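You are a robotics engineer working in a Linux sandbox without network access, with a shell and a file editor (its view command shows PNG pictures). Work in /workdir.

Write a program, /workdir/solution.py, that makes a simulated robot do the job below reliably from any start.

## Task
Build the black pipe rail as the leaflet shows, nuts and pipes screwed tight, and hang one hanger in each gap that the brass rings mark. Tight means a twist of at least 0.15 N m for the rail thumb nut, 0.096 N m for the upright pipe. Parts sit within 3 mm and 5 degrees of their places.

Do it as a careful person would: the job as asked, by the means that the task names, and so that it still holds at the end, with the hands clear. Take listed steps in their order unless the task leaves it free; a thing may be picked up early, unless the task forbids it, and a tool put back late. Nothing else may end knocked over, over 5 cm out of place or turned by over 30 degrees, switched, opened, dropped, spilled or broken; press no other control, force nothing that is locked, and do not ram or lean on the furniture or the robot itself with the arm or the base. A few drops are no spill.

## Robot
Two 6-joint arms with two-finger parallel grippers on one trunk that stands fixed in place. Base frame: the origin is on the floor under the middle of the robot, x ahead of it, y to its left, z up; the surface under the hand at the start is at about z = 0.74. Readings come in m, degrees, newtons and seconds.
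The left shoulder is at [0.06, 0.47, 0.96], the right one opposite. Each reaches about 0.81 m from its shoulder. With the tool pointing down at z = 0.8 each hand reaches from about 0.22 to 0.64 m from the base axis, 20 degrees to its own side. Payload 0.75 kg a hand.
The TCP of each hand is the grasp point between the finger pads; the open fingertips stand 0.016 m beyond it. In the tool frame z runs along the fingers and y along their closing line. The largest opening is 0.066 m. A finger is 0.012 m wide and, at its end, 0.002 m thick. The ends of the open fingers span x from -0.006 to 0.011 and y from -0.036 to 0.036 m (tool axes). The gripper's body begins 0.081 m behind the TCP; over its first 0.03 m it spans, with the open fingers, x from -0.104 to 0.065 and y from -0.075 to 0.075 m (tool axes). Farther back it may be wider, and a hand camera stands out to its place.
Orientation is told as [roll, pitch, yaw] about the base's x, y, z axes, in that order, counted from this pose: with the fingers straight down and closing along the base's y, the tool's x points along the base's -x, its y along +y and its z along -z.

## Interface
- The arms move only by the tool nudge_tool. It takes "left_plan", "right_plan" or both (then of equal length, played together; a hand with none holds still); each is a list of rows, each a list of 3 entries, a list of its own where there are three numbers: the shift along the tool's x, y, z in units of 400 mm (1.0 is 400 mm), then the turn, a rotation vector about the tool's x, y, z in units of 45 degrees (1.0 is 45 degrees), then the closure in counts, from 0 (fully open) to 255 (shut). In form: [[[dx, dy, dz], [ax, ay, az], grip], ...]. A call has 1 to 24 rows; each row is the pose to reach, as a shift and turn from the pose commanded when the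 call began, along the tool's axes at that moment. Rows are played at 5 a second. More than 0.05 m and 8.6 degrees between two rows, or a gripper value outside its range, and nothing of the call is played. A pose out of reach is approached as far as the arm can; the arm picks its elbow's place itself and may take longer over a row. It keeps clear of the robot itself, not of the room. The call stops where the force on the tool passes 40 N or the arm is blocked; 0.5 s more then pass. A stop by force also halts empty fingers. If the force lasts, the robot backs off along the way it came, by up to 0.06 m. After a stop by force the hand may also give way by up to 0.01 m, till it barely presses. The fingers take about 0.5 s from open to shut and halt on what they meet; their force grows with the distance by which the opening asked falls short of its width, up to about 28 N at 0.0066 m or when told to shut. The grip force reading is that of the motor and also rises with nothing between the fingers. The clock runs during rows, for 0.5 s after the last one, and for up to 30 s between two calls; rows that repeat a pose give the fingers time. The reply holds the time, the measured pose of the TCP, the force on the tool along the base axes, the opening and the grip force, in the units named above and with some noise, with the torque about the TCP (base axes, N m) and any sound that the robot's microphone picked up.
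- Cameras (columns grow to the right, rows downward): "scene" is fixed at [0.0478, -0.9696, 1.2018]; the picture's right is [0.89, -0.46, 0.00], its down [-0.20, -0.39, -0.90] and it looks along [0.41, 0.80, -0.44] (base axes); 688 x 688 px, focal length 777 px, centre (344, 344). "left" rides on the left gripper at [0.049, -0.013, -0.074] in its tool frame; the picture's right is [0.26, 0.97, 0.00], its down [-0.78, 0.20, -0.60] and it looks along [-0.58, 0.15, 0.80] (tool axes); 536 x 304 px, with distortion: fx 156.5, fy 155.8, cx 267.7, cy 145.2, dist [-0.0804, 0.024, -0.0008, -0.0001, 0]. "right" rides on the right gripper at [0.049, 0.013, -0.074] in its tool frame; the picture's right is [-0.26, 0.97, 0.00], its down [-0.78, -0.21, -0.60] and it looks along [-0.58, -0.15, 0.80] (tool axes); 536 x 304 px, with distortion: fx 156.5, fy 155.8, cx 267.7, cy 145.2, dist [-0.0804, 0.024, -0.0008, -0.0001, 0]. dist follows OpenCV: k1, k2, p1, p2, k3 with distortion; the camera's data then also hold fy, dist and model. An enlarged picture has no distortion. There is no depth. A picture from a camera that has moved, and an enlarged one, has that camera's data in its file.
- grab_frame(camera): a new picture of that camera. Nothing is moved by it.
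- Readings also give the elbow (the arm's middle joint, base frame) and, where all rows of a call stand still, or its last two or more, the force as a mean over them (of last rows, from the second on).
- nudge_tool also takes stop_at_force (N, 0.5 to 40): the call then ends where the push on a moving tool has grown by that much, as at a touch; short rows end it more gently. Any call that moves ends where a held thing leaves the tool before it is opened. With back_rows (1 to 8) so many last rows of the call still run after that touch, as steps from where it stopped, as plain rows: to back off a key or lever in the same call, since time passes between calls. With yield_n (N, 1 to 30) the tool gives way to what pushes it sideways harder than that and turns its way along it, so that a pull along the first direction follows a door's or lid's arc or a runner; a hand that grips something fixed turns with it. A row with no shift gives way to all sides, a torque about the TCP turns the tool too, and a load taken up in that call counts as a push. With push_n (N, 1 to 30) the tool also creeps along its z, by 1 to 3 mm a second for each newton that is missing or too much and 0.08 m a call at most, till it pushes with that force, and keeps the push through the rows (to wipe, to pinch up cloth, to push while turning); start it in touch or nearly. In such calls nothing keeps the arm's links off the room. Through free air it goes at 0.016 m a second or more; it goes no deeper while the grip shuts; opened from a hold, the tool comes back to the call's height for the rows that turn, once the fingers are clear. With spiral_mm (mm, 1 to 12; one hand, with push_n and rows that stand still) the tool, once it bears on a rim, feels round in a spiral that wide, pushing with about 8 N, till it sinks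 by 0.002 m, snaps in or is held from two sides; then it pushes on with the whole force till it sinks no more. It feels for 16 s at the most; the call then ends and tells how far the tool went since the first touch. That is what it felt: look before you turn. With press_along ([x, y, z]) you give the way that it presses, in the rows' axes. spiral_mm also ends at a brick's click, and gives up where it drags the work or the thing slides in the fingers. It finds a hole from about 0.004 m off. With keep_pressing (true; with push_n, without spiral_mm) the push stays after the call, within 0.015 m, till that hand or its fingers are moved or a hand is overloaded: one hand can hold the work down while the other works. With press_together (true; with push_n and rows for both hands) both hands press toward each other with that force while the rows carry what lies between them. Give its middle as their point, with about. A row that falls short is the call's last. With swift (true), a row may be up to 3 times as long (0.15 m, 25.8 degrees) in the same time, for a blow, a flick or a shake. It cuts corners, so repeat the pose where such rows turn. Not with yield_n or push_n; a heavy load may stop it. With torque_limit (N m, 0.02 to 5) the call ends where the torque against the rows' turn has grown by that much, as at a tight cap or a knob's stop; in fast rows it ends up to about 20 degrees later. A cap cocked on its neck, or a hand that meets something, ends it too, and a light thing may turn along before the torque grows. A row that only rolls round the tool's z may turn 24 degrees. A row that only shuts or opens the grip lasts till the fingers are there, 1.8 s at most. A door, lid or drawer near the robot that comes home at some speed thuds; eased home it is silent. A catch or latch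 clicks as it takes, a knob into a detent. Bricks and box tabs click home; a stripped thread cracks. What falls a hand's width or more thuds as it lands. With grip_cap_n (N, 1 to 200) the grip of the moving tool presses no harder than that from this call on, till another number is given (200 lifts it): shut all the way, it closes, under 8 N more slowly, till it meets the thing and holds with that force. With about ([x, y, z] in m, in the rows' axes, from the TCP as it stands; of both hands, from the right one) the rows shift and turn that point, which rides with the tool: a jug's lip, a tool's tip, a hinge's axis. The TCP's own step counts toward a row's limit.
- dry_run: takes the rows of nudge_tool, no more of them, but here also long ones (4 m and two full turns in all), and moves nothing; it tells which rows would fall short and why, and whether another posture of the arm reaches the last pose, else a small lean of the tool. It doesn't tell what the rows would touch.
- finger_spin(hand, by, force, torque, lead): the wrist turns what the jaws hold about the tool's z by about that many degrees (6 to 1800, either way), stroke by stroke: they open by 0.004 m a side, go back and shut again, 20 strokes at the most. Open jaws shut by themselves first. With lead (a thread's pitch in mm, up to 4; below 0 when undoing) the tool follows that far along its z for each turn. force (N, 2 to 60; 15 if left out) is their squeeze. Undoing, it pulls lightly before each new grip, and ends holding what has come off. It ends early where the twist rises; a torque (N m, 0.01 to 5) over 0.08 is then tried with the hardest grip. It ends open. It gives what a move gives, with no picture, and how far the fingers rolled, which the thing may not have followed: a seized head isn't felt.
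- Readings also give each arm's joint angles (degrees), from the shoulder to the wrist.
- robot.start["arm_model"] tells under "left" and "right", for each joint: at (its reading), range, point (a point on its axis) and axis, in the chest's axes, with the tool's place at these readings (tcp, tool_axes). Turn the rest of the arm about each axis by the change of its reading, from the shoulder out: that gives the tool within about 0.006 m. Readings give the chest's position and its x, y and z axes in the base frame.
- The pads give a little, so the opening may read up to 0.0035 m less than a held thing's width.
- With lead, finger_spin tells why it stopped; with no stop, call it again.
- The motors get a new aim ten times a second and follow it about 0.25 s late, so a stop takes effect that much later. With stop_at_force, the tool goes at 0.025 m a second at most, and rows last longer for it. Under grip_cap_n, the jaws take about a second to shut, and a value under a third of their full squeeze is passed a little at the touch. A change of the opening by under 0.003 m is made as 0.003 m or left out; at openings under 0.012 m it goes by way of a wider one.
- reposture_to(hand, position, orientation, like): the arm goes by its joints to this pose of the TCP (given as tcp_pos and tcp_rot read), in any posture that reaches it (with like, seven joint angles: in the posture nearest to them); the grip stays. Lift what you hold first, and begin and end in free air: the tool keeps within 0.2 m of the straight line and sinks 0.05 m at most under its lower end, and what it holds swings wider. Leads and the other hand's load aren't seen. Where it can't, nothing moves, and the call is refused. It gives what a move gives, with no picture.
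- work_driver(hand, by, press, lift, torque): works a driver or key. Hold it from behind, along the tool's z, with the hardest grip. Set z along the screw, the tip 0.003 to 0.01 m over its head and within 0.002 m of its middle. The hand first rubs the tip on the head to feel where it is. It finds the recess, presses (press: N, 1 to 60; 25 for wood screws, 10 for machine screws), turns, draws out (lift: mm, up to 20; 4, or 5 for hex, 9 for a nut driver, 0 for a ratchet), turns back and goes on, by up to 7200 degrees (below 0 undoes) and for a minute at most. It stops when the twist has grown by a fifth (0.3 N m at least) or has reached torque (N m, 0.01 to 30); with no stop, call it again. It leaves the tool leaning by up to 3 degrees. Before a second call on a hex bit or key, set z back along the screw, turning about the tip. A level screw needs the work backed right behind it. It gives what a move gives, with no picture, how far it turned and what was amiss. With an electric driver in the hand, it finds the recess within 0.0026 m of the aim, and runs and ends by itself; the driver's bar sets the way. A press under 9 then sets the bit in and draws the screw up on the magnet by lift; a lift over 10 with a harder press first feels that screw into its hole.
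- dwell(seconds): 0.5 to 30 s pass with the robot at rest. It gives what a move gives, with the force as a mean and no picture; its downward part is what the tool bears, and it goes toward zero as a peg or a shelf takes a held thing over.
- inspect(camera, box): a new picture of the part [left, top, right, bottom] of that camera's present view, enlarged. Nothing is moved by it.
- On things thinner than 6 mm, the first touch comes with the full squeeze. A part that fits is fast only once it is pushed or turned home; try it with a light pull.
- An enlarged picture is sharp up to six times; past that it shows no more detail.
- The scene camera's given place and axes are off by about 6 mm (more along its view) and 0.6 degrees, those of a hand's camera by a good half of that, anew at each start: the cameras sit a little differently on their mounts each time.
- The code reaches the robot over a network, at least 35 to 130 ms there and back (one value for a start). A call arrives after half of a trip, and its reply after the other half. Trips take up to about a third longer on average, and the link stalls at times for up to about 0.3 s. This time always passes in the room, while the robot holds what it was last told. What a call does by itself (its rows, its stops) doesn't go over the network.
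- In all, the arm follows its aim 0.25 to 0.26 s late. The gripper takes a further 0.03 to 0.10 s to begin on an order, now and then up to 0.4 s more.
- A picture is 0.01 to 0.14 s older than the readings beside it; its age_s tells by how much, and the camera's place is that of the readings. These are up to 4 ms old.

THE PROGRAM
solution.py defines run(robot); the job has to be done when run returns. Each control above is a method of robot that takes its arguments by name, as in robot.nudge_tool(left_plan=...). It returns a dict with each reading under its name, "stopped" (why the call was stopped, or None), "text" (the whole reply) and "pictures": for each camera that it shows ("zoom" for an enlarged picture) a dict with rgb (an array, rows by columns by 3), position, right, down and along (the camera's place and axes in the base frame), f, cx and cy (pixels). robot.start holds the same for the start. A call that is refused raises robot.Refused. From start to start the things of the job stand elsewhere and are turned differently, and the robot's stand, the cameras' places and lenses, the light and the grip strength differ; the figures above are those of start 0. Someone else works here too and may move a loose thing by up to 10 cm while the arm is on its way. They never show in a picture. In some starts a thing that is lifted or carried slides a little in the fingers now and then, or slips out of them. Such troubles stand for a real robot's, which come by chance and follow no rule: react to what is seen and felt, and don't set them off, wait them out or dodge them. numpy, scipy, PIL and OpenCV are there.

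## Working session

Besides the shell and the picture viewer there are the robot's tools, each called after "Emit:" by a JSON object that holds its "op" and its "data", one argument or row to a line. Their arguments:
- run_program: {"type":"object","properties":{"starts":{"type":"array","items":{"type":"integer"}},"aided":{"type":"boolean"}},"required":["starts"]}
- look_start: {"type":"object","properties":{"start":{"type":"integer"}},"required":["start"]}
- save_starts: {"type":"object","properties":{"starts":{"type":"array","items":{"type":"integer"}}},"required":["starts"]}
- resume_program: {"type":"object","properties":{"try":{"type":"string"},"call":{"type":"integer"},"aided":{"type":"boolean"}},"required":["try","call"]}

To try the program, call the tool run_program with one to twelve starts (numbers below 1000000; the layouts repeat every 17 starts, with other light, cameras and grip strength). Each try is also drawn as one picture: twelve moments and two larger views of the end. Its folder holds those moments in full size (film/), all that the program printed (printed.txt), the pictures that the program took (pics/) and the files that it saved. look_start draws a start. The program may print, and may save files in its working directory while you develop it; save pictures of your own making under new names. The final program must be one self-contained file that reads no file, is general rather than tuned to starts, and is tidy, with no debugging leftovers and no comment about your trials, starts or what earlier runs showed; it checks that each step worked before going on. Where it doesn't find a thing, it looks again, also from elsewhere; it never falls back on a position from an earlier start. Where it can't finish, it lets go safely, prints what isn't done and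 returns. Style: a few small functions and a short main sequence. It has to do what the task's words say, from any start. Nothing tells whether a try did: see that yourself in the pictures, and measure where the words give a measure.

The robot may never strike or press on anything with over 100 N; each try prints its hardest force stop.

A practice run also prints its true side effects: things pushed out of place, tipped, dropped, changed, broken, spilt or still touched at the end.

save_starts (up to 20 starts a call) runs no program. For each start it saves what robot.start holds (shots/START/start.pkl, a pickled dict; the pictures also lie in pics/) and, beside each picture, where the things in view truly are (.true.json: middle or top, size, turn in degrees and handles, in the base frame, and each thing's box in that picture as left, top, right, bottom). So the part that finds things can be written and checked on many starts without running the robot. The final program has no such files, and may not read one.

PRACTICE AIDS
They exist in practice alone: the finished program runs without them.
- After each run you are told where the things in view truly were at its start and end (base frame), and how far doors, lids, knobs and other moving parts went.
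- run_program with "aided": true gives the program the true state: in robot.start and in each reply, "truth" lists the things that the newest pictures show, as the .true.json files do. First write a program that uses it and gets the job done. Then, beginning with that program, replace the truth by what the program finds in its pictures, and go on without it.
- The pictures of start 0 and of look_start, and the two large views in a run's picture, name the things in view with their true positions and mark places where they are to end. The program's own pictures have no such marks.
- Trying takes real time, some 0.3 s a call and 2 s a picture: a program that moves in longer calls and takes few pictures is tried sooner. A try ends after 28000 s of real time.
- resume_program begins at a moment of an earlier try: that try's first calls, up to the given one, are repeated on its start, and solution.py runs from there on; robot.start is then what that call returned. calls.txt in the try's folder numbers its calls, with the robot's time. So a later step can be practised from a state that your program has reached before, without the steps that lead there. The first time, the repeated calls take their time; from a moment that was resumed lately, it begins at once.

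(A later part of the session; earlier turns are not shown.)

```bash
cd /workdir; ls; ls dev; wc -l dev/{geo,parts,arm,see,drag,task,left,main}.py; cat tmp/stub.py; ls runs | tail -15
```

```text
dev
old
pics
runs
shots
solution.py
start0
tmp
__pycache__
arm.py
build.py
cal0.py
cal1.py
cal2.py
cal3.py
cal4.py
d1.py
d2.py
data.py
dbg.py
drag.py
dsum.py
edge.py
exp.py
fin.py
find.py
fs.py
geo.py
go.py
j1.py
j2.py
j3.py
kin.py
lay.py
left.py
main.py
near.py
off.py
parts.py
pic.py
plot.py
r1.py
rec.py
see.py
see_old.py
showlog.py
showplan.py
simslide.py
sub.py
sum.py
t1.py
t10.py
t11.py
t12.py
t13.py
t14.py
t15.py
t16.py
t17.py
t18.py
t19.py
t2.py
t20.py
t21.py
t22.py
t23.py
t24.py
t25.py
t26.py
t27.py
t28.py
t29.py
t3.py
t30.py
t31.py
t32.py
t33.py
t34.py
t35.py
t36.py
t37.py
t38.py
t39.py
t4.py
t40.py
t41.py
t42.py
t43.py
t44.py
t45.py
t46.py
t47.py
t48.py
t49.py
t5.py
t50.py
t6.py
t7.py
t8.py
t9.py
task.py
v1.py
v2.py
v3.py
v4.py
v5.py
v6.py
v7.py
v8.py
v9.py
views.py
vis0.py
zs.py
  268 dev/geo.py
   63 dev/parts.py
  270 dev/arm.py
  312 dev/see.py
   98 dev/drag.py
  572 dev/task.py
  290 dev/left.py
   86 dev/main.py
 1959 total
import sys; sys.path.insert(0,'/workdir/dev')
from go import *
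@wrap
def run(robot): go(robot,tries=4)
065_start227
065_start229
066_start229
067_start236
067_start237
067_start238
067_start239
067_start240
067_start241
067_start242
067_start243
067_start244
067_start245
067_start246
067_start247
```

```bash
cd /workdir/dev; cat geo.py parts.py
```

```text
from collections import Counter, namedtuple

import cv2
import numpy as np
from numpy.linalg import inv, norm
from scipy.spatial import ConvexHull
from scipy.spatial.distance import cdist
from scipy.spatial.transform import Rotation

MM = 0.001
DEG = np.pi / 180


# ---------------------------------------------------------------- poses

def pose(x=0.0, y=0.0, z=0.0, roll=0.0, pitch=0.0, yaw=0.0):
    """A 4 x 4 pose from metres and degrees about the fixed x, y and z axes."""
    T = np.eye(4)
    T[:3, :3] = Rotation.from_euler("xyz", [roll, pitch, yaw], degrees=True).as_matrix()
    T[:3, 3] = x, y, z
    return T


def from_vector(v):
    """A pose from a shift and a rotation vector."""
    T = np.eye(4)
    T[:3, :3] = cv2.Rodrigues(np.array(v[3:], float))[0]
    T[:3, 3] = v[:3]
    return T


def to_vector(T):
    return np.r_[T[:3, 3], Rotation.from_matrix(T[:3, :3]).as_rotvec()]


def apply(T, points):
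    return np.asarray(points) @ T[:3, :3].T + T[:3, 3]


def unit(v):
    return v / (norm(v, axis=-1, keepdims=True) + 1e-12)


def yaw_of(T):
    return np.arctan2(T[1, 0], T[0, 0]) / DEG


def level(T):
    return pose(*T[:3, 3], yaw=yaw_of(T))


def above(T, mm):
    return pose(z=mm * MM) @ T


DOWN = pose(pitch=180)


# ---------------------------------------------------------------- shapes

class Shape:
    """Edges, rods whose outline depends on the eye, and convex solids that hide things.

    An edge is a point, its tangent and, if it shows only against the background, the normals of its two faces."""

    def __init__(self, edges=(), rods=(), solids=()):
        self.edges = np.reshape(edges, (-1, 4, 3))
        self.rods = list(rods)
        self.solids = list(solids)

    def __add__(self, other):
        return Shape(np.r_[self.edges, other.edges], self.rods + other.rods, self.solids + other.solids)

    def at(self, T):
        edges = self.edges @ T[:3, :3].T + np.outer([1, 0, 0, 0], T[:3, 3])
        return Shape(edges, [(apply(T, axis), r) for axis, r in self.rods], [planes @ inv(T) for planes in self.solids])

    def outline(self, eye):
        """All edge points and tangents for an eye, hidden ones included."""
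        edges = [self.edges[((eye - self.edges[:, :1]) * self.edges[:, 2:]).sum(2).prod(1) <= 0, :2]]
        for axis, r in self.rods:
            along = unit(axis[-1] - axis[0])
            out = eye - axis[0] - (eye - axis[0]) @ along * along
            c = min(r / norm(out), 1.0)
            for side in (1, -1):
                rim = r * (c * unit(out) + side * np.sqrt(1 - c * c) * np.cross(along, unit(out)))
                edges.append(np.stack([axis + rim, np.broadcast_to(along, axis.shape)], 1))
        edges = np.concatenate(edges)
        return edges[:, 0], edges[:, 1]

    def points(self):
        """Points all over the shape."""
        return self.outline(np.array([1.0, 1.0, 9.0]))[0]

    def distance(self, points):
        """How near the nearest of the points comes to the solids."""
        return min((points @ planes[:, :3].T + planes[:, 3]).max(1).min() for planes in self.solids)

    def hides(self, points, eye):
        """Which of the points lie behind one of the solids."""
        hidden = np.zeros(len(points), bool)
        rays = unit(eye - points)
        for planes in self.solids:
            depth = points @ planes[:, :3].T + planes[:, 3] + 0.1 * MM
            slope = rays @ planes[:, :3].T + 1e-12
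            enter = np.where(slope < 0, -depth / slope, 0).max(1)
            leave = np.where(slope > 0, -depth / slope, np.inf).min(1)
            hidden |= np.minimum(leave, norm(eye - points, axis=1)) > np.maximum(enter, 0)
        return hidden


def solid(corners):
    return Shape(solids=[np.unique(ConvexHull(np.array(corners) * MM).equations.round(9), axis=0)])


def line(*corners, step=3, face=0):
    """Straight edges through the corners; like all shapes, given in mm. They may run round a face that looks up (1) or down (-1)."""
    edges = []
    for a, b in zip(np.array(corners[:-1], float), np.array(corners[1:], float)):
        n = max(round(norm(b - a) / step), 1)
        normals = (0, 0, face), np.cross(b - a, (0, 0, face))
        edges += [(MM * (a + (b - a) * (k + 0.5) / n), unit(b - a), *normals) for k in range(n)]
    return Shape(edges)


def circle(r, z, x=0, y=0, n=48):
    a = np.arange(n) * 2 * np.pi / n
    c, s = np.cos(a), np.sin(a)
    return Shape(np.stack([MM * np.c_[x + r * c, y + r * s, z + 0 * c], np.c_[-s, c, 0 * c], *np.zeros((2, n, 3))], 1))


def rod(r, z0, z1, x=0, y=0, n=10):
    """An upright cylinder without its rims."""
    axis = MM * np.c_[np.full(n, x), np.full(n, y), z0 + (z1 - z0) * (np.arange(n) + 0.5) / n]
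    return Shape(rods=[(axis, r * MM)]) + solid([p for z in (z0, z1) for p in circle(r, z, x, y, 24).edges[:, 0] / MM])


def plank(length, width, thickness, step):
    """A board with its top at z = 0 and the edges of that top."""
    top = [(length / 2 * i, width / 2 * j, 0) for i, j in ((1, 1), (-1, 1), (-1, -1), (1, -1), (1, 1))]
    return line(*top, step=step, face=1) + solid(top + [(x, y, -thickness) for x, y, _ in top])


def strip(right, left, thickness):
    """A flat strip about z = 0 between two chains of corners."""
    edges = [line(*[(x, y, face * thickness / 2) for x, y in chain[::face]], face=face)
             for chain in (right, left[::-1]) for face in (1, -1)]
    return join(edges + [solid([(x, y, z * thickness / 2) for x, y in right[k:k + 2] + left[k:k + 2] for z in (1, -1)])
                         for k in range(len(right) - 1)])


def join(shapes):
    return sum(shapes, Shape())


# ---------------------------------------------------------------- pictures

class Picture:
    """An undistorted picture, the camera's pose, and what stands in its way (in the camera's frame)."""

    def __init__(self, shot, camera, screen=Shape()):
        self.rgb, self.camera, self.screen = shot["rgb"], camera, screen
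        self.f, self.centre = shot["f"], np.array([shot["cx"], shot["cy"]]) - 0.5
        r, g, b = cv2.split(cv2.GaussianBlur(self.rgb.astype(np.float32), (0, 0), 0.8))
        grey = 0.3 * r + 0.59 * g + 0.11 * b
        colour = cv2.merge([grey, 1.5 * (r - g), 0.75 * ((r + g) / 2 - b)])
        scale = 8 * (cv2.dilate(grey, np.ones((9, 9))) + 30)[..., None]
        gx, gy = cv2.Sobel(colour, -1, 1, 0) / scale, cv2.Sobel(colour, -1, 0, 1) / scale
        self.tensor = cv2.merge([(gx * gx).sum(2), (gx * gy).sum(2), (gy * gy).sum(2)])

    def pixels(self, points):
        local = (points - self.camera[:3, 3]) @ self.camera[:3, :3]
        return self.centre + self.f * local[..., :2] / np.maximum(local[..., 2:], 1e-4)

    def normals(self, points, tangents):
        t = unit(self.pixels(points + 0.1 * MM * tangents) - self.pixels(points))
        return np.stack([t[..., 1], -t[..., 0]], -1)

    def shows(self, points):
        uv = self.pixels(points)
        seen = ((uv > 2) & (uv < np.array(self.rgb.shape[1::-1]) - 3)).all(1)
        seen[seen] = ~self.screen.hides(apply(inv(self.camera), points[seen]), np.zeros(3))
        return seen

    def edges(self, shape, T):
        """The shape's edge points and tangents, in its own frame, that show with the shape at T."""
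        eye = apply(inv(T), self.camera[:3, 3])
        points, tangents = shape.outline(eye)
        seen = self.shows(apply(T, points))
        seen[seen] = ~shape.hides(points[seen], eye)
        return points[seen], tangents[seen]

    def contrast(self, uv, n):
        """How strong an edge with the normal n is at the pixels uv."""
        xx, xy, yy = np.moveaxis(cv2.remap(self.tensor, uv.astype(np.float32), None, cv2.INTER_LINEAR), -1, 0)
        across = xx * n[..., 0] ** 2 + 2 * xy * n[..., 0] * n[..., 1] + yy * n[..., 1] ** 2
        return np.sqrt(np.maximum(across - 3 * (xx + yy - across), 0))

    def nearest_edges(self, uv, n, reach):
        """The offset along n of the best edge near each pixel, and its weight."""
        d = np.arange(-reach - 1, reach + 1.1, 0.5)
        s = self.contrast(uv[:, None] + d[:, None] * n[:, None], n[:, None])
        before, here, after = s[:, :-2], s[:, 1:-1], s[:, 2:]
        weight = ((here > before) & (here >= after)) * edge_worth(here)
        best = np.arange(len(uv)), (weight * np.exp(-(d[1:-1] / reach) ** 2)).argmax(1)
        bend = np.minimum(before[best] - 2 * here[best] + after[best], -1e-9)
        return d[1:-1][best[1]] + np.clip(0.25 * (before[best] - after[best]) / bend, -0.5, 0.5), weight[best]


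def edge_worth(contrast):
    return contrast ** 2 / (contrast ** 2 + 0.03 ** 2)


def match(picture, shape, T, reach):
    """Pairs the shape's edge points with edges of the picture: points, pixels, normals and weights."""
    points, tangents = picture.edges(shape, T)
    if not len(points):
        return points, np.zeros((0, 2)), np.zeros((0, 2)), np.zeros(0)
    uv, n = picture.pixels(apply(T, points)), picture.normals(apply(T, points), tangents @ T[:3, :3].T)
    offset, weight = picture.nearest_edges(uv, n, reach)
    return points, uv + offset[:, None] * n, n, weight


def adjust(misses, weights, x, spread, reach):
    """Robust least squares of the pixel misses(x), with x held near zero by its spread."""
    for _ in range(3):
        r = misses(x)
        J = np.array([(misses(x + 1e-3 * step) - r) / 1e-3 for step in np.diag(spread)]).T
        w = 0.5 * weights / (1 + (3 * r / reach) ** 2) ** 2
        information = J.T @ (J * w[:, None]) + np.eye(len(x))
        x = x - spread * np.linalg.solve(information, J.T @ (w * r) + x / spread)
    return x


def refine(pictures, shape, guess, spread, reaches=(6, 4, 3, 2, 2)):
    """The pose near the guess at which the shape's edges lie on those of the pictures, and the share that do."""
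    x, spread = np.zeros(6), np.array(spread) * np.repeat([MM, DEG], 3)
    for reach in reaches:
        pairs = [match(picture, shape, guess @ from_vector(x), reach) for picture in pictures]
        weights = np.concatenate([pair[3] for pair in pairs])

        def misses(x):
            T = guess @ from_vector(x)
            return np.concatenate([((picture.pixels(apply(T, points)) - uv) * n).sum(1)
                                   for picture, (points, uv, n, _) in zip(pictures, pairs)])
        x = adjust(misses, weights, x, spread, reach)
    return guess @ from_vector(x), (weights * (abs(misses(x)) < 1.2)).sum() / max(len(weights), 20)


def scores(picture, shape, T, shifts):
    """How well the shape fits the picture at T plus each of the shifts."""
    points, tangents = picture.edges(shape, T)
    if len(points) < 10:
        return np.zeros(len(shifts))
    points, tangents = apply(T, points), tangents @ T[:3, :3].T
    n = picture.normals(points, tangents)
    return np.concatenate([edge_worth(picture.contrast(picture.pixels(points + some[:, None]), n)).sum(1)
                           for some in np.array_split(shifts, len(shifts) // 4000 + 1)])


def search(pictures, shape, guess, span, turns=(0,), step=None):
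    """The best pose on a grid of shifts within span (mm along the guess's axes) and of turns about its z."""
    step = step or max(1.5 * norm(p.camera[:3, 3] - guess[:3, 3]) / p.f / MM for p in pictures)
    grid = np.meshgrid(*[np.arange(-(s // step), s // step + 1) * step * MM for s in span])
    shifts = np.stack(grid, -1).reshape(-1, 3) @ guess[:3, :3].T
    table = np.array([sum(scores(p, shape, guess @ pose(yaw=turn), shifts) for p in pictures) for turn in turns])
    turn, shift = np.unravel_index(table.argmax(), table.shape)
    return pose(*shifts[shift]) @ guess @ pose(yaw=turns[turn])
from geo import *

# ---------------------------------------------------------------- the parts, each with its origin under its middle

TABLE = 0.74
TRAY = 0.744
TRAY_RIM = 0.753
BOARD = 0.021
SEAT = 0.0012
THREAD = 0.0045
POST = 0.125
STUD = 0.028


def finger(side, gap):
    """One finger in the tool frame: the edges near its tip and its bulk."""
    def out(points):
        return [(x, side * (y + gap / 2 / MM), z) for x, y, z in points]
    blade = [(9.2, -0.3, 17), (-2.3, -0.3, 17), (9.2, 3, 17), (-2.3, 3, 17), (20, 4, -36), (20, 26, -36),
             (-29, 6, -58), (-29, 34, -58)]
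    root = [(x, y, z) for x, z in ((20, -36), (29, -48), (29, -58), (24, -80), (-29, -80), (-29, -58)) for y in (6, 35)]
    edges = line(*out([(8.2, 0, 16), (-1.6, 0, 16), (-14.3, 3.4, -20)]), step=2) + line(*out([(8.2, 2.3, 16), (15.6, 17.5, -20)]))
    return edges, solid(out(blade)) + solid(out(root))


def fingers(gap):
    return finger(1, gap)[1] + finger(-1, gap)[1]


def stud(x, y):
    return rod(3, 0, 20, x, y, n=8) + circle(2, 22.2, x, y, n=12)


PLANK = plank(339.4, 139.4, 20, step=6)
BASE = PLANK + join(stud(x, y) for x in (-125, 125) for y in (-28, 28))
FLANGE = (circle(38, 0) + circle(38, 5) + rod(38, 0, 5, n=2) + rod(13.9, 5, 17, n=4) + circle(13.9, 17, n=32)
          + circle(10.15, 17, n=32) + circle(3.55, 5, 0, 28, n=20) + circle(3.55, 5, 0, -28, n=20))
NUT = (circle(11.6, 21) + circle(3.3, 21, n=24) + rod(11.6, 10, 21, n=5) + circle(11.6, 10, n=32) + rod(7.9, 0, 10, n=4)
       + circle(7.9, 0, n=20) + circle(3.3, 0, n=12))
COLLAR = circle(12.85, 20) + circle(9.2, 20) + rod(12.85, 0, 20) + circle(12.85, 0, n=32)
PIPE = rod(8.4, 1.5, 148, n=30) + circle(6.9, 150, n=32) + circle(8.4, 1.5, n=20)
BRACE = (plank(295.7, 44, 10, step=5) + circle(9.6, 0, 125) + circle(9.6, 0, -125)).at(pose(z=10 * MM))
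SHAPES = {"flange": FLANGE, "nut": NUT, "pipe": PIPE, "collar": COLLAR, "brace": BRACE}
PALM = solid([(x, y, z) for x in (-104, 65) for y in (-75, 75) for z in (-81, -300)])
CAMERA = solid([(x, y, z) for x in (25, 75) for y in (-38, 38) for z in (-62, -100)])


def band(r, z0, z1, x=0):
    return rod(r, z0, z1, x, n=(z1 - z0 + 1) // 2) + circle(r, z0, x, n=24) + circle(r, z1, x, n=24)


RINGS = join(band(10.3, z - 1, z + 1) for z in range(-64, 65, 32))
TUBE = rod(8.4, -98, 98, n=50) + RINGS + join(band(13, z, z + 6) for z in (-104, 98)) + rod(11.4, -117, -104) + rod(11.4, 104, 117)
SOCKETS = band(13.8, 0, 14, 125) + band(13.8, 0, 14, -125)
TUBE_PLACE = pose(z=28 * MM)
RAIL = TUBE.at(TUBE_PLACE @ pose(pitch=90)) + SOCKETS

ARC = np.linspace(-38, 180, 11) * DEG
BOW = strip([(-5, 49), (-69, 21), (-75, 14), (-75, 0), (75, 0), (75, 14), (69, 21), (5, 49)],
            [(0, 41), (-66, 14), (-68, 12), (-68, 6), (68, 6), (68, 12), (66, 14), (0, 41)], 5)
HOOK = strip([(5, 49), (3, 59.5), *zip(18 * np.cos(ARC), 87 + 18 * np.sin(ARC))],
             [(-5, 49), (-3, 63), *zip(12.5 * np.cos(ARC), 87 + 12.5 * np.sin(ARC))], 5)
HANGER = (BOW + HOOK).at(pose(roll=90))
```

```bash
cd /workdir/dev; cat arm.py
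```

```text
from parts import *

# ---------------------------------------------------------------- an arm

OPEN = 66
JOINTS = [0, 1, 3, 4, 5, 6]
PLAY = np.array([0.27, 0.72, 0.5, 0.14, 0.17, 0.36])   # degrees that a joint's aim leads it by, for its friction
SAG = np.array([0, 0.115, 0.1, 0, 0, 0])               # degrees a joint gives for each N m of the arm's weight
ERROR_SPREAD = np.r_[[3, 1, 1, 4, 3, 4], [4 * MM] * 3, [0.35 * DEG] * 3]
Load = namedtuple("Load", "name held width home")


class Trouble(Exception):
    """A step did not work."""


def camera_pose(shot):
    T = pose(*shot["position"])
    T[:3, :3] = Rotation.from_matrix(np.array([shot["right"], shot["down"], shot["along"]]).T).as_matrix()
    return T


class Arm:
    """An arm with its camera. Poses are true ones: the joints' and the camera mount's errors are taken out."""

    def __init__(self, robot, side):
        self.robot, self.side = robot, side
        model, chest = robot.start["arm_model"][side], np.array(robot.start["chest position"])
        self.axes = unit(np.array(model["axis"])[JOINTS])
        self.pivots = np.array(model["point"])[JOINTS] + chest
        self.limits = np.array(model["range"])[JOINTS]
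        self.rest = np.array(model["at"])[JOINTS]
        self.rest_tool = pose(*(model["tcp"] + chest))
        self.rest_tool[:3, :3] = Rotation.from_matrix(np.array(model["tool_axes"]).T).as_matrix()
        self.lens = robot.start["pictures"][side]
        self.mount = inv(self.rest_tool) @ camera_pose(self.lens)
        self.mount[:3, 3] = 0.0486, np.copysign(0.0129, self.mount[1, 3]), -0.074
        self.lens_offset = self.lens["position"] - (self.rest_tool @ self.mount)[:3, 3]
        self.errors = np.zeros(12)
        self.angles, self.slack, self.closure, self.still, self.load = self.rest.copy(), np.zeros(6), 0, True, None
        self.note(robot.start)

    # kinematics

    def chain(self, angles):
        """The tool's pose, and the joints' axes and pivots."""
        T, axes, pivots = np.eye(4), [], []
        for axis, pivot, turn in zip(self.axes, self.pivots, (angles - self.rest) * DEG):
            axes.append(T[:3, :3] @ axis)
            pivots.append(apply(T, pivot))
            joint = from_vector(np.r_[0, 0, 0, axis * turn])
            joint[:3, 3] = pivot - joint[:3, :3] @ pivot
            T = T @ joint
        return T @ self.rest_tool, np.array(axes), np.array(pivots)

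    def solve(self, goal, angles):
        """The joint angles near the given ones that bring the tool to the goal, or None."""
        for _ in range(40):
            T, axes, pivots = self.chain(angles)
            miss = np.r_[goal[:3, 3] - T[:3, 3], to_vector(goal @ inv(T))[3:]]
            if abs(miss).max() < 1e-6:
                return angles
            step = np.linalg.lstsq(np.c_[np.cross(axes, T[:3, 3] - pivots), axes].T, miss, rcond=None)[0] / DEG
            angles = (angles + step * min(1, 25 / abs(step).max()) + 180) % 360 - 180
            angles[2] = max(angles[2], 5)
        return None

    def angles_for(self, goal, near=None):
        """The readings at which the tool truly is at the goal, or None."""
        if near is None:
            near = np.array([self.heading(apply(goal, (0, 0, -0.2))) * self.axes[0, 2], 30, 80, 0, 60, 0])
            near[5] = yaw_of(inv(self.chain(near)[0]) @ goal) * np.sign(self.axes[5] @ self.rest_tool[:3, 2])
        angles = self.solve(goal, near + self.errors[:6])
        if angles is not None and angles[4] < 0:
            angles = self.solve(goal, angles * (1, 1, 1, 1, -1, 1) + (0, 0, 0, 180, 0, 180) + 0.01)
        if angles is not None and (abs(angles - self.errors[:6] - self.limits.mean(1)) < np.ptp(self.limits, axis=1) / 2 - 2).all():
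            return angles - self.errors[:6]
        return None

    def reaching(self, goal, near=None):
        """The readings for the goal; at the end of its range, the wrist may fall a little short of the turn."""
        for turn in 0, 4, -4, 8, -8:
            angles = self.angles_for(goal @ pose(yaw=turn), near)
            if angles is not None:
                return angles
        raise Trouble(f"the {self.side} hand does not reach {goal[:3, 3].round(3)}")

    def strain(self, goal):
        """How awkward it is to come down to the goal: 1 or more with the wrist near its limit or straight, infinite out of reach."""
        postures = [self.angles_for(above(goal, mm)) for mm in (-3, 0, 40)]
        if any(angles is None for angles in postures):
            return np.inf
        bend, roll = np.min(postures, axis=0)[4], np.abs(postures).max(0)[5]
        return roll / 500 + (roll > 168) + 5 * (bend < 12)

    def sag(self, angles):
        T, axes, pivots = self.chain(angles)
        weights = [((pivots[1] + pivots[2]) / 2, 7.8), ((pivots[2] + pivots[4]) / 2, 8.8), (apply(T, [0, 0, -0.12]), 7.8)]
        moments = [sum(np.cross(p - pivots[j], [0, 0, -w]) @ axes[j] for p, w in weights[j - 1:]) for j in (1, 2)]
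        return SAG * np.r_[0, moments, 0, 0, 0]

    @property
    def tool(self):
        return self.chain(self.angles + self.errors[:6])[0]

    def camera(self, angles, errors):
        return self.chain(angles + errors[:6])[0] @ from_vector(errors[6:]) @ self.mount

    # readings

    def note(self, reply):
        self.reply, self.gap = reply, reply[self.side + "_finger_gap"]
        self.force, self.twist = np.array(reply[self.side + "_force"]), reply[self.side + "_moment"][2]
        read = pose(*reply[self.side + "_tcp_pos"], *reply[self.side + "_tcp_rot"]) @ DOWN
        self.note_pose(read, np.array(reply[self.side + "_joint angles"])[JOINTS])

    def note_pose(self, read, rough):
        fine = self.solve(read, rough)
        angles = rough if fine is None or abs(fine - rough).max() > 1 else fine
        self.slack = self.slack - (angles - self.angles)
        self.angles = angles

    def settle(self):
        if not self.still:
            self.note(self.robot.dwell(seconds=0.5))
            self.still = True

    def look(self, points=None, margin=10 * MM, load=Shape()):
        """A picture of these points and a margin round them, or of the whole view; load is what the hand holds."""
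        self.settle()
        box = [0, 0, *self.lens["rgb"].shape[1::-1]]
        if points is not None:
            local = apply(inv(self.camera(self.angles, self.errors)), np.reshape(points, (-1, 3)))
            local[:, 2] = np.maximum(local[:, 2], 0.4 * norm(local, axis=1))
            uv = cv2.projectPoints(local, np.zeros(3), np.zeros(3), np.diag([1.0, 1, 1]), np.array(self.lens["dist"]))[0]
            uv = uv[:, 0] * self.lens["f"] + [self.lens["cx"], self.lens["cy"]]
            half = np.maximum(np.ptp(uv, axis=0) / 2 + margin * self.lens["f"] / local[:, 2].min(), 26)
            half = np.minimum(half, np.array(box[2:]) / 2)
            middle = np.clip((uv.min(0) + uv.max(0)) / 2, half, box[2:] - half)
            box = [int(v) for v in np.r_[middle - half, middle + half]]
        shot = self.robot.inspect(camera=self.side, box=box)["pictures"]["zoom"]
        self.note_pose(pose(*-self.lens_offset) @ camera_pose(shot) @ inv(self.mount), self.angles)
        screen = (fingers(self.gap) + load).at(inv(from_vector(self.errors[6:]) @ self.mount))
        picture = Picture(shot, self.camera(self.angles, self.errors), screen)
        picture.angles = self.angles
        self.last = picture  #D
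        return picture

    # motion

    def rows(self, aims):
        """The rows that give the joints these aims, less their sag."""
        poses = [self.chain(aim - self.sag(aim))[0] for aim in [self.angles + self.slack] + aims]
        steps = [to_vector(inv(poses[0]) @ T) for T in poses[1:]]
        return [[list(step[:3] / 0.4), list(step[3:] / DEG / 45), self.closure] for step in steps]

    def clears_body(self, goal):
        """Whether the robot lets the tool come down to the goal."""
        aims = list(np.linspace(self.angles, self.reaching(above(goal, 40)), 5)[1:]) + [self.reaching(above(goal, -3))]
        short_rows = self.robot.dry_run(**{self.side + "_plan": self.rows(aims)})["text"].split("(")[0]
        return str(len(aims)) not in short_rows

    def play(self, aims, may_stop=False, **options):
        """Takes the joints through these aims, to the first one in as many rows as it needs. Tells whether it was stopped."""
        shift, turn, _ = self.rows(aims[:1])[0]
        n = int(max(norm(shift) / 0.1, norm(turn) / 0.16)) + 1
        aims = list(np.linspace(self.angles + self.slack, aims[0], n + 1)[1:-1]) + aims
        reply = self.robot.nudge_tool(**{self.side + "_plan": self.rows(aims)}, **options)
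        self.slack, self.still = aims[-1] - self.angles, False
        self.note(reply)
        if "commanded pose is now the measured one" in reply["text"] or "push_n" in options:
            self.slack = self.sag(self.angles)
        excess = self.slack - np.clip(self.slack, -PLAY, PLAY)
        self.slack -= excess if "out of reach" in reply["text"] else 0.15 * np.clip(excess, -1, 1)
        if reply["stopped"] and not may_stop:
            raise Trouble(reply["stopped"].split(";")[0])
        return bool(reply["stopped"])

    def follow(self, path, **options):
        """Moves through the joint angles of the path; each joint's aim leads it by its play."""
        for first in range(0, len(path), 20):
            aims, here, slack = [], self.angles, np.clip(self.slack, -PLAY, PLAY)
            for angles in path[first:first + 20]:
                slack = np.clip(slack + 2 * PLAY * (angles - here) / 0.15, -PLAY, PLAY)
                aims.append(angles + slack)
                here = angles
            if self.play(aims, **options):
                return

    def path_to(self, goal, step=30 * MM):
        """Joint angles along the straight line to the goal."""
        start, end, path = self.tool[:3, 3], self.reaching(goal), []
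        turns = [self.chain(self.angles + (end - self.angles) * k / 8)[0] for k in range(9)]
        turn = 8 * max(norm(to_vector(inv(a) @ b)[3:]) for a, b in zip(turns, turns[1:])) / DEG
        n = int(max(norm(goal[:3, 3] - start) / step, turn / min(6.5, step / MM / 2))) + 1
        for share in np.arange(1, n + 1) / n:
            rough = self.angles + (end - self.angles) * share
            T = self.chain(rough + self.errors[:6])[0]
            T[:3, 3] = start + (goal[:3, 3] - start) * share
            angles = self.angles_for(T, rough)
            path.append(rough if angles is None else angles)
        return path

    def move(self, goal, step=30 * MM):
        self.follow(self.path_to(goal, step))

    def drawn_in(self, T):
        """The pose, moved toward the shoulder as far as is needed to reach it."""
        wrist = apply(T, [0, 0, -0.2]) - self.pivots[1]
        over = max(norm(wrist[:2]) - np.sqrt(0.595 ** 2 - wrist[2] ** 2), 0)
        return pose(*-over * unit(wrist[:2])) @ T

    def travel(self, goal, height):
        """Goes up to that height, where the wrist may have to stand upright, then across and down to the goal."""
        for T in (self.tool, goal):
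            if T[2, 3] < height - 5 * MM:
                T = self.drawn_in(pose(z=height - T[2, 3]) @ T)
                self.move(T if self.angles_for(T) is not None else self.drawn_in(level(T @ DOWN) @ DOWN))
        self.move(goal)

    def heading(self, point):
        return np.arctan2(*(point[:2] - self.pivots[0, :2])[::-1]) / DEG

    def miss(self, goal):
        """How far the tool is off the goal: across and up in mm, and turned in degrees."""
        shift = (goal[:3, 3] - self.tool[:3, 3]) / MM
        return np.array([norm(shift[:2]), abs(shift[2]), norm(to_vector(inv(self.tool) @ goal)[3:]) / DEG])

    def arrive(self, goal, within=(0.7, 1.0, 0.8)):
        """Comes to the goal from above, briskly and with every joint moving, again and again until it is that near."""
        end = self.reaching(goal)
        away = self.reaching(above(goal, 18), end) - end
        away += np.copysign(0.9, away)
        self.move(self.chain(end + away + self.errors[:6])[0])
        aim = end - np.copysign(PLAY, away)
        for k in range(12):
            self.play([aim + away] * 3 + [aim + away / 2, aim])
            if (self.miss(goal) < within).all():
                return
            if k > 2 and self.miss(goal)[:2].max() > 10:
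                raise Trouble(f"the {self.side} hand is held up")
            aim = self.angles + self.slack + (end - self.angles) * max(1 / (k + 1), 0.4)

    def step(self, goal, leading=1):
        """Shifts the aim by what the tool is off a near goal. Joints that are not leading drop their lead and creep no further."""
        self.play([self.reaching(goal, self.angles) + self.slack * leading])

    def trace(self, goals):
        """Steps through the poses, each time making up for the last miss. Tells whether it kept to them."""
        for goal in goals:
            for _ in range(4):
                self.step(goal)
                if self.miss(goal)[:2].max() < 1.8:
                    break
            print(' %.1f,%.1f'%tuple(self.miss(goal)[:2]),end='')  #D
            if self.miss(goal)[:2].max() > 5:
                return False
        return True

    def roll(self, turn, pace=21, **options):
        """Turns the last joint alone. Tells whether something stopped it."""
        n = int(abs(turn) / pace) + 1
        aims = [self.angles + self.slack + np.r_[0, 0, 0, 0, 0, turn * (k + 1) / n] for k in range(n)]
        return self.play(aims, may_stop=True, **options)

    def grip(self, mm, leading=1):
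        """Opens or shuts the fingers to this gap. Gives the gap that they come to."""
        self.closure = int(np.clip(255 * (1 - mm / 64.8), 0, 255))
        self.play([self.angles + self.slack * leading] * 2, may_stop=True)
        return self.gap / MM
```

```bash
cd /workdir/dev; cat see.py
```

```text
from arm import *

# ---------------------------------------------------------------- finding things

def SEEN(arm,*a): getattr(arm.robot,'seen',lambda *a:0)(*a)  #D
CELL = 2 * MM
AREA = np.stack(np.meshgrid(np.arange(0.16, 0.70, CELL), np.arange(-0.70, 0.50, CELL), indexing="ij"), -1)


def top_view(picture, z):
    """What the picture shows on the level z of the work area, as multiples of the table's colour; NaN where unseen."""
    points = np.dstack([AREA, np.full(AREA.shape[:2], z)])
    colours = cv2.remap(picture.rgb, picture.pixels(points).astype(np.float32), None, cv2.INTER_LINEAR) + 4.0
    seen = picture.shows(points.reshape(-1, 3)).reshape(AREA.shape[:2])
    green = (colours[..., 1] - colours[..., 0])[seen]
    table = np.median(colours[seen][green >= np.percentile(green, 85)], axis=0)
    return np.where(seen[..., None], colours / table, np.nan)


def warmth(colours):
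    return (colours[..., 0] - colours[..., 2]) / (colours[..., 0] + colours[..., 2])


def oak(colours):
    return np.clip((warmth(colours) - 0.21) / 0.05, -1, 1)


def brass(colours):
    return np.maximum(warmth(colours) - 0.25, 0) / 0.15


def black(colours):
    return np.clip((0.6 - colours.max(-1)) / 0.15, -1, 1)


def bare(colours):
    return (colours[..., 0] < 1.07 * colours[..., 1]) & (colours[..., 1] > 0.45)


# A look is a patch of colour and the parts that it may be, each with the way that it rests and the turns to try.
# A part counts as found with the least share of its edges, if it comes out no further than play off the floor.
Look = namedtuple("Look", "cue floor heights size yaws least parts play", defaults=[[], 0.012])
ANY_WAY, ROUND, UPRIGHT = range(-90, 90, 5), range(0, 360, 15), pose()
BASE_LOOK = Look(oak, TABLE + BOARD, [0], (0.34, 0.14), ANY_WAY, 0.75)
RAIL_LOOK = Look(black, TRAY, [0.028], (0.27, 0.018), ANY_WAY, 0.45)
STANDING = [Look(oak, TRAY + 0.014, [0.01], (0.296, 0.044), ANY_WAY, 0.8, [("brace", UPRIGHT, (-2, 0, 2))]),
            Look(black, TRAY, [0.005], (0.066, 0.066), [0], 0.6, [("flange", UPRIGHT, ANY_WAY)]),
            Look(black, TRAY, [0.035, 0.09, 0.145], (0.014, 0.014), [0], 0.6, [("pipe", UPRIGHT, [0])], 0.006),
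            Look(brass, TRAY, [0.013], (0.02, 0.02), [0], 0.7, [("collar", UPRIGHT, [0]), ("nut", UPRIGHT, [0])])]
FALLEN = [STANDING[0]._replace(floor=TRAY + 0.007, least=0.55),
          Look(black, TRAY, [0.012], (0.066, 0.066), [0], 0.5, [("flange", UPRIGHT, ANY_WAY)]
               + [("flange", pose(z=0.01, pitch=18) @ pose(yaw=yaw), ROUND) for yaw in range(0, 180, 30)]),
          Look(black, TRAY, [0.008], (0.15, 0.017), ANY_WAY, 0.6, [("pipe", pose(-0.075, 0, 0.0084, pitch=90), range(-4, 5, 2))]),
          STANDING[3]._replace(least=0.62)]
TUMBLES = [pose(pitch=pitch, yaw=yaw) @ pose(z=-10 * MM) for pitch in range(50, 181, 13)
           for yaw in np.linspace(0, 360, int(26 * np.sin(pitch * DEG)) + 1, endpoint=False)]


def beyond_box(points, length, width):
    return np.maximum(abs(points[..., 0]) - length / 2, abs(points[..., 1]) - width / 2)


def cells_in(T):
    """The cells of the work area in the frame T."""
    return (AREA - T[:2, 3]) @ T[:2, :2]


def box_sums(values, length, width, yaw):
    """For each cell, the sum of the values under a box round it, in square metres."""
    n = int(np.hypot(length, width) / 2 / CELL)
    near = np.dstack(np.mgrid[-n:n + 1, -n:n + 1]) * CELL @ pose(yaw=yaw)[:2, :2]
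    box = np.clip(0.5 - beyond_box(near, length, width) / CELL, 0, 1)
    return cv2.filter2D(values, -1, box * length * width / box.sum(), borderType=cv2.BORDER_REPLICATE)


def standout(values, length, width, yaw, rim=0.024):
    """For each cell, by how much the values under a box exceed those round the box."""
    inner, outer = (box_sums(values, length + more, width + more, yaw) for more in (0, rim))
    return inner / (length * width) - (outer - inner) / (rim * (length + width + rim))


def spots(picture, look, where=True):
    """Yields the rough poses at which a part's colour stands out, the surest first."""
    levels = [np.nan_to_num(look.cue(top_view(picture, look.floor + height))) for height in look.heights]
    table = np.array([np.min([standout(level, *look.size, yaw) for level in levels], axis=0) for yaw in look.yaws]) * where
    while table.max() > 0.6:
        k, i, j = np.unravel_index(table.argmax(), table.shape)
        T = pose(*AREA[i, j], look.floor, yaw=look.yaws[k])
        yield T
        table[:, beyond_box(cells_in(T), *look.size) < look.size[1] / 2] = 0


def spot_base(picture, work=BASE):
    """The base as one picture shows it, or None."""
    for T in spots(picture, BASE_LOOK):
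        T, share = refine([picture], Shape(PLANK.edges, solids=work.solids), T, (15, 15, 15, 3, 3, 3), (12, 8, 6, 4, 3, 2))
        if share > BASE_LOOK.least:
            return T
    return None


def bare_table(pictures):
    return np.any([bare(top_view(picture, TABLE + 3 * MM)) for picture in pictures], axis=0)


def clutter(pictures, base):
    """1 for each cell where no picture shows the bare table or the base, and the x of the table's near edge."""
    table = bare_table(pictures)
    edge = AREA[np.argmax(table[:, abs(AREA[0, :, 1] + 0.15) < 0.15].mean(1) > 0.35), 0, 0]
    free = table | (beyond_box(cells_in(base), 0.352, 0.152) < 0)
    free = np.where(AREA[..., 0] < edge + 3 * CELL, AREA[..., 0] > max(edge - 0.015, 0.205), free)
    return cv2.morphologyEx(1.0 - free, cv2.MORPH_OPEN, np.ones((5, 5))), edge


def hand_pose(x, y, z, yaw=0.0, tilt=0.0, roll=0.0):
    """The fingers point down, tilted away from the camera's side; at yaw 0 they close along y."""
    return pose(x, y, z, roll, -tilt, yaw) @ DOWN


def views_over(arm, base, aside, lean, count=8):
    """Poses within reach, turned in all sorts of ways, with the camera above the base or that far toward the shoulder."""
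    random, views = np.random.default_rng(0), []
    for easing in np.linspace(0, 1, 5000):
        leaning = len(views) * 2.4 + random.normal() * (10 * aside + 3 * easing)
        T = hand_pose(0, 0, 0, random.uniform(-180, 180), lean * np.cos(leaning) - 10, 1.1 * lean * np.sin(leaning))
        eye = apply(base, [random.uniform(-0.12, 0.12), 0, random.uniform(0.25, 0.31)])
        eye[:2] += random.uniform(0.5, 1) * (aside + 0.2 * easing) * unit(arm.pivots[0, :2] - eye[:2])
        T[:3, 3] = eye - (T @ arm.mount)[:3, 3]
        ends = apply(inv(T @ arm.mount) @ base, [(0.15, 0, 0), (-0.15, 0, 0)])
        in_view = (abs(ends[:, 0]) < 1.2 * ends[:, 2]) & (abs(ends[:, 1] / ends[:, 2] + 0.45) < 0.4)
        angles = arm.angles_for(T) if in_view.any() and T[0, 3] < 0.54 and T[2, 3] > 0.94 + aside / 8 else None
        if angles is not None and angles[2] > 25 and abs(angles[3]) < 60:
            views.append((angles[5], T))
        if len(views) == count:
            break
    return [T for _, T in sorted(views, key=lambda view: view[0])]


def facing(point, eye):
    """A pose at the point whose z looks at the eye."""
    T = pose(*point)
    T[:3, :3] = Rotation.align_vectors([eye - point], [(0, 0, 1)])[0].as_matrix()
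    return T


def sight_ends(arm, work, base):
    """Close pictures of the work's ends, each with the work's pose as the camera has it."""
    whole = arm.look()
    if work is BASE:
        T = spot_base(whole)
    else:
        pivot = facing(apply(base, (0, 0, 0.04)), whole.camera[:3, 3])
        T, _ = fit([whole], work, base, 50, range(-8, 9, 2), (8, 8, 15, 5, 5, 3), pivot)
    points = np.zeros((0, 3)) if T is None else whole.edges(work, T)[0]
    ends = [points[end * points[:, 0] > 0.07] for end in (1, -1)]
    pictures = [arm.look(apply(T, end), 15 * MM) for end in ends if len(end) > 20]
    if not pictures:
        return []
    T, share = refine(pictures, work, T, (8, 8, 8, 3, 3, 2), (10, 6, 4, 3, 2))
    SEEN(arm,pictures[0],work,T,share)  #D
    return [(picture, inv(picture.camera) @ T) for picture in pictures if share > 0.58]


def sight_fingers(arm):
    """How well a picture shows the open fingers; that picture, their edges, and the tool's pose as the camera has it."""
    tips = join(finger(side, arm.gap)[0] for side in (1, -1))
    picture = arm.look(apply(arm.tool, [(0, 0.04, 0.02), (0, -0.04, 0.02), (0, 0, -0.02)]))
    picture.screen = Shape()
    T, share = refine([picture], tips, search([picture], tips, arm.tool, (12, 12, 12), step=0.8), (2, 2, 2, 0.3, 0.3, 0.3))
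    SEEN(arm,picture,tips,T,share)  #D
    print('fingers %.2f'%share,(arm.errors[6:9]+to_vector(inv(T) @ arm.tool)[:3]).round(4)*1e3)  #D
    return share, (picture, tips, inv(picture.camera) @ T)


def fit_errors(arm, tips, sightings, work, base):
    """Sets the arm's errors so that all pictures agree. Gives the base's pose."""
    pictures = [tips[0]] + [picture for picture, _ in sightings]
    shapes = [tips[1]] + [work] * len(sightings)
    poses = [tips[0].camera @ tips[2]] + [picture.camera @ T for picture, T in sightings]
    poses[1:] = [T @ pose(yaw=180 * (T[:2, 0] @ base[:2, 0] < 0)) for T in poses[1:]]

    def place(x):
        for picture in pictures:
            picture.camera = arm.camera(picture.angles, x[:12])
        return [arm.chain(tips[0].angles + x[:6])[0]] + [base @ pose(*x[12:15], yaw=x[15])] * len(sightings)

    x = np.zeros(16)
    for reaches in ((300, 30, 8), (6,), (4,), (3,)):
        pairs = [match(*triple, reaches[-1]) for triple in zip(pictures, shapes, poses)]
        weights = np.concatenate([pair[3] for pair in pairs])

        def misses(x):
            return np.concatenate([((picture.pixels(apply(T, points)) - uv) * n).sum(1)
                                   for picture, T, (points, uv, n, _) in zip(pictures, place(x), pairs)])
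        for reach in reaches:
            x = adjust(misses, weights, x, np.r_[ERROR_SPREAD, 0.03, 0.03, 1 * MM, 3], reach)
        poses = place(x)
    arm.errors = x[:12]
    e=x[:12].copy(); e[6:]*=np.repeat([1e3,1/DEG],3); print('cal',len(sightings),np.percentile(abs(misses(x))[weights>.5],[50,75,90]).round(2),e.round(2),(x[12:]*[1e3,1e3,1e3,1]).round(1))  #D
    return poses[1]


def calibrate(arm, work, base, aside=0.0, lean=25):
    """Looks at the work from many sides to learn the arm's errors. Gives the base's pose as this arm has it."""
    sightings, tips, best = [], None, 0
    for view in views_over(arm, base, aside, lean):
        arm.travel(view, 0.94 + aside / 4)
        if best < 0.85:
            best, tips = max((best, tips), sight_fingers(arm), key=lambda seen: seen[0])
        sightings += sight_ends(arm, work, base)
    if len(sightings) < 7:
        raise Trouble("the base is not seen well")
    return fit_errors(arm, tips, sightings, work, pose(*base[:2, 3], TABLE + BOARD, yaw=yaw_of(base)))


SURVEY = [(0.36, -0.08, 15), (0.36, -0.28, 15), (0.52, -0.24, -30), (0.44, -0.48, -30), (0.36, -0.40, 15),
          (0.24, -0.52, 105), (0.36, -0.52, 105), (0.48, -0.52, 105), (0.40, -0.12, 105)]


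def fit(pictures, shape, guess, span, turns=(0,), spread=(5, 5, 5, 3, 3, 4), pivot=None):
    """The shape's pose within span mm of the guess and the share of its edges found. Span, turns and spread go by the pivot's axes."""
    inner = np.eye(4) if pivot is None else inv(pivot) @ guess
    T = search(pictures, shape.at(inner), guess @ inv(inner), span * np.array([1, 1, 0]), turns)
    T, share = refine(pictures, shape.at(inner), T, spread, (10, 6, 4, 3, 2, 2))
    return T @ inner, share


def sight(arm, shape, guess, span=12, details=None, load=Shape(), **options):
    """Takes a close picture of the shape, or one of each set of points in details, and fits it there."""
    pictures = [arm.look(apply(guess, points), (span + 3) * MM, load) for points in details or [shape.points()]]
    T, share = fit(pictures, shape, guess, span, **options)
    for k,p in enumerate(pictures): SEEN(arm,p,shape,T,share,k+1-len(pictures))  #D
    return T, share


def aboard(base, T, margin=0.0):
    return beyond_box(apply(inv(base), T[:3, 3]), 0.34, 0.14) < margin


def middle_of(name, T):
    return apply(T, SHAPES[name].points().mean(0) * (0, 0, 1))


def inside(shape, name, T):
    return shape.distance(apply(T, [(0, 0, SHAPES[name].points()[:, 2].max() / 2)])) < 4 * MM


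def identify(pictures, look, guess):
    """The part that best fits close pictures of the spot: its share of edges found, its name and its pose."""
    found = []
    for name, rest, turns in look.parts:
        T, share = fit(pictures, SHAPES[name], guess @ rest, 12, turns, (5, 5, 5, 4, 4, 6), guess)
        found.append((share * (abs((T - guess @ rest)[2, 3]) < look.play), name, T))
        if found[-1][0] > 0.75:
            break
    return max(found, key=lambda candidate: candidate[0])


def yellow(picture, points):
    """Up to 1 for each point at which a close picture shows brass, down to -1 where it shows something else."""
    colours = cv2.remap(cv2.GaussianBlur(picture.rgb, (0, 0), 1), picture.pixels(points).astype(np.float32), None, cv2.INTER_LINEAR)
    _, g, b = cv2.split(colours + 4.0)
    cue = cv2.morphologyEx(np.clip(((g - b) / (g + b) - 0.3) / 0.04, -1, 1), cv2.MORPH_CLOSE, np.ones((5, 5)))
    return cue * picture.shows(points.reshape(-1, 3)).reshape(cue.shape)


def silhouette(pictures, shape, middle, span):
    """The tumbled pose within span mm of the middle at which the shape covers most brass, and how many square mm that is."""
    shifts, table = (np.indices([2 * span + 1] * 3).reshape(3, -1).T - span) * MM, 0
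    for picture in pictures:
        eye = picture.camera[:3, 3]
        plane = facing(middle, eye)
        cells = apply(plane, np.dstack([*np.mgrid[-40:41, -40:41], np.zeros((81, 81))]) * MM)
        cue, behind = yellow(picture, cells), (1.1 * cells - 0.1 * eye)[20:61, 20:61].reshape(-1, 3)
        local = shifts @ plane[:3, :3]
        i, j = np.round(40 + local[:, :2] / MM / (1 - local[:, 2:] / norm(eye - middle))).astype(int).T
        masks = [1.0 * shape.at(pose(*middle) @ T).hides(behind, eye).reshape(41, 41) for T in TUMBLES]
        table += np.array([cv2.filter2D(cue, -1, mask)[i, j] for mask in masks])
    tumble, shift = np.unravel_index(table.argmax(), table.shape)
    return pose(*middle + shifts[shift]) @ TUMBLES[tumble], table.max() / len(pictures)


def identify_tumbled(pictures, names, guess):
    """Of the small parts with these names, the one whose outline best fits the brass at the spot: that area, its name and its pose."""
    found = []
    for name in names:
        T, _ = silhouette(pictures, SHAPES[name], apply(guess, (0, 0, 0.013)), 16)
        T, area = silhouette(pictures, SHAPES[name], middle_of(name, T), 3)
        found.append((area, name, refine(pictures, SHAPES[name], T, (2, 2, 2, 8, 8, 0.1), (4, 3, 2, 2))[0]))
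    return max(found, key=lambda candidate: candidate[0])


def unknown_spots(picture, look, base, known):
    """Yields the spots near the camera that the shape known() does not account for."""
    eye = picture.camera[:3, 3]
    away = norm(AREA - eye[:2], axis=-1)
    for guess in spots(picture, look, (away < 0.25) & (away > max(look.heights) / 2) & (AREA[..., 0] > 0.2) & (AREA[..., 1] < 0.08)):
        raised = pose(*(base[2, 3] - look.floor) * (eye - guess[:3, 3]) / (eye[2] - look.floor)) @ guess
        guess = raised if aboard(base, raised) and look.cue is not oak else guess
        if not known().hides(apply(guess, [(0, 0, look.heights[0] - 2 * MM)]), eye)[0]:
            yield guess


def find_base(arm, work, guess):
    """Looks for the base from above, first where it was. Of its two like poses, gives the one nearer to the guess."""
    for x, y, yaw in [(*guess[:2, 3], (yaw_of(guess) + 145) % 180 - 40), (0.38, -0.14, 0), (0.42, -0.16, 105), (0.4, -0.3, 105)]:
        arm.travel(arm.drawn_in(hand_pose(x, y, 1.02, yaw, -5)), 1.02)
        T = spot_base(arm.look(), work)
        if T is not None:
            T = pose(*T[:2, 3], guess[2, 3], yaw=yaw_of(T) + 180 * (T[:2, 0] @ guess[:2, 0] < 0))
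            return level(refine([arm.look(apply(T, PLANK.points()))], work, T, (8, 8, 0.5, 0.05, 0.05, 3), (12, 8, 6, 4, 3, 2))[0])
    raise Trouble("the base is not to be seen")
```

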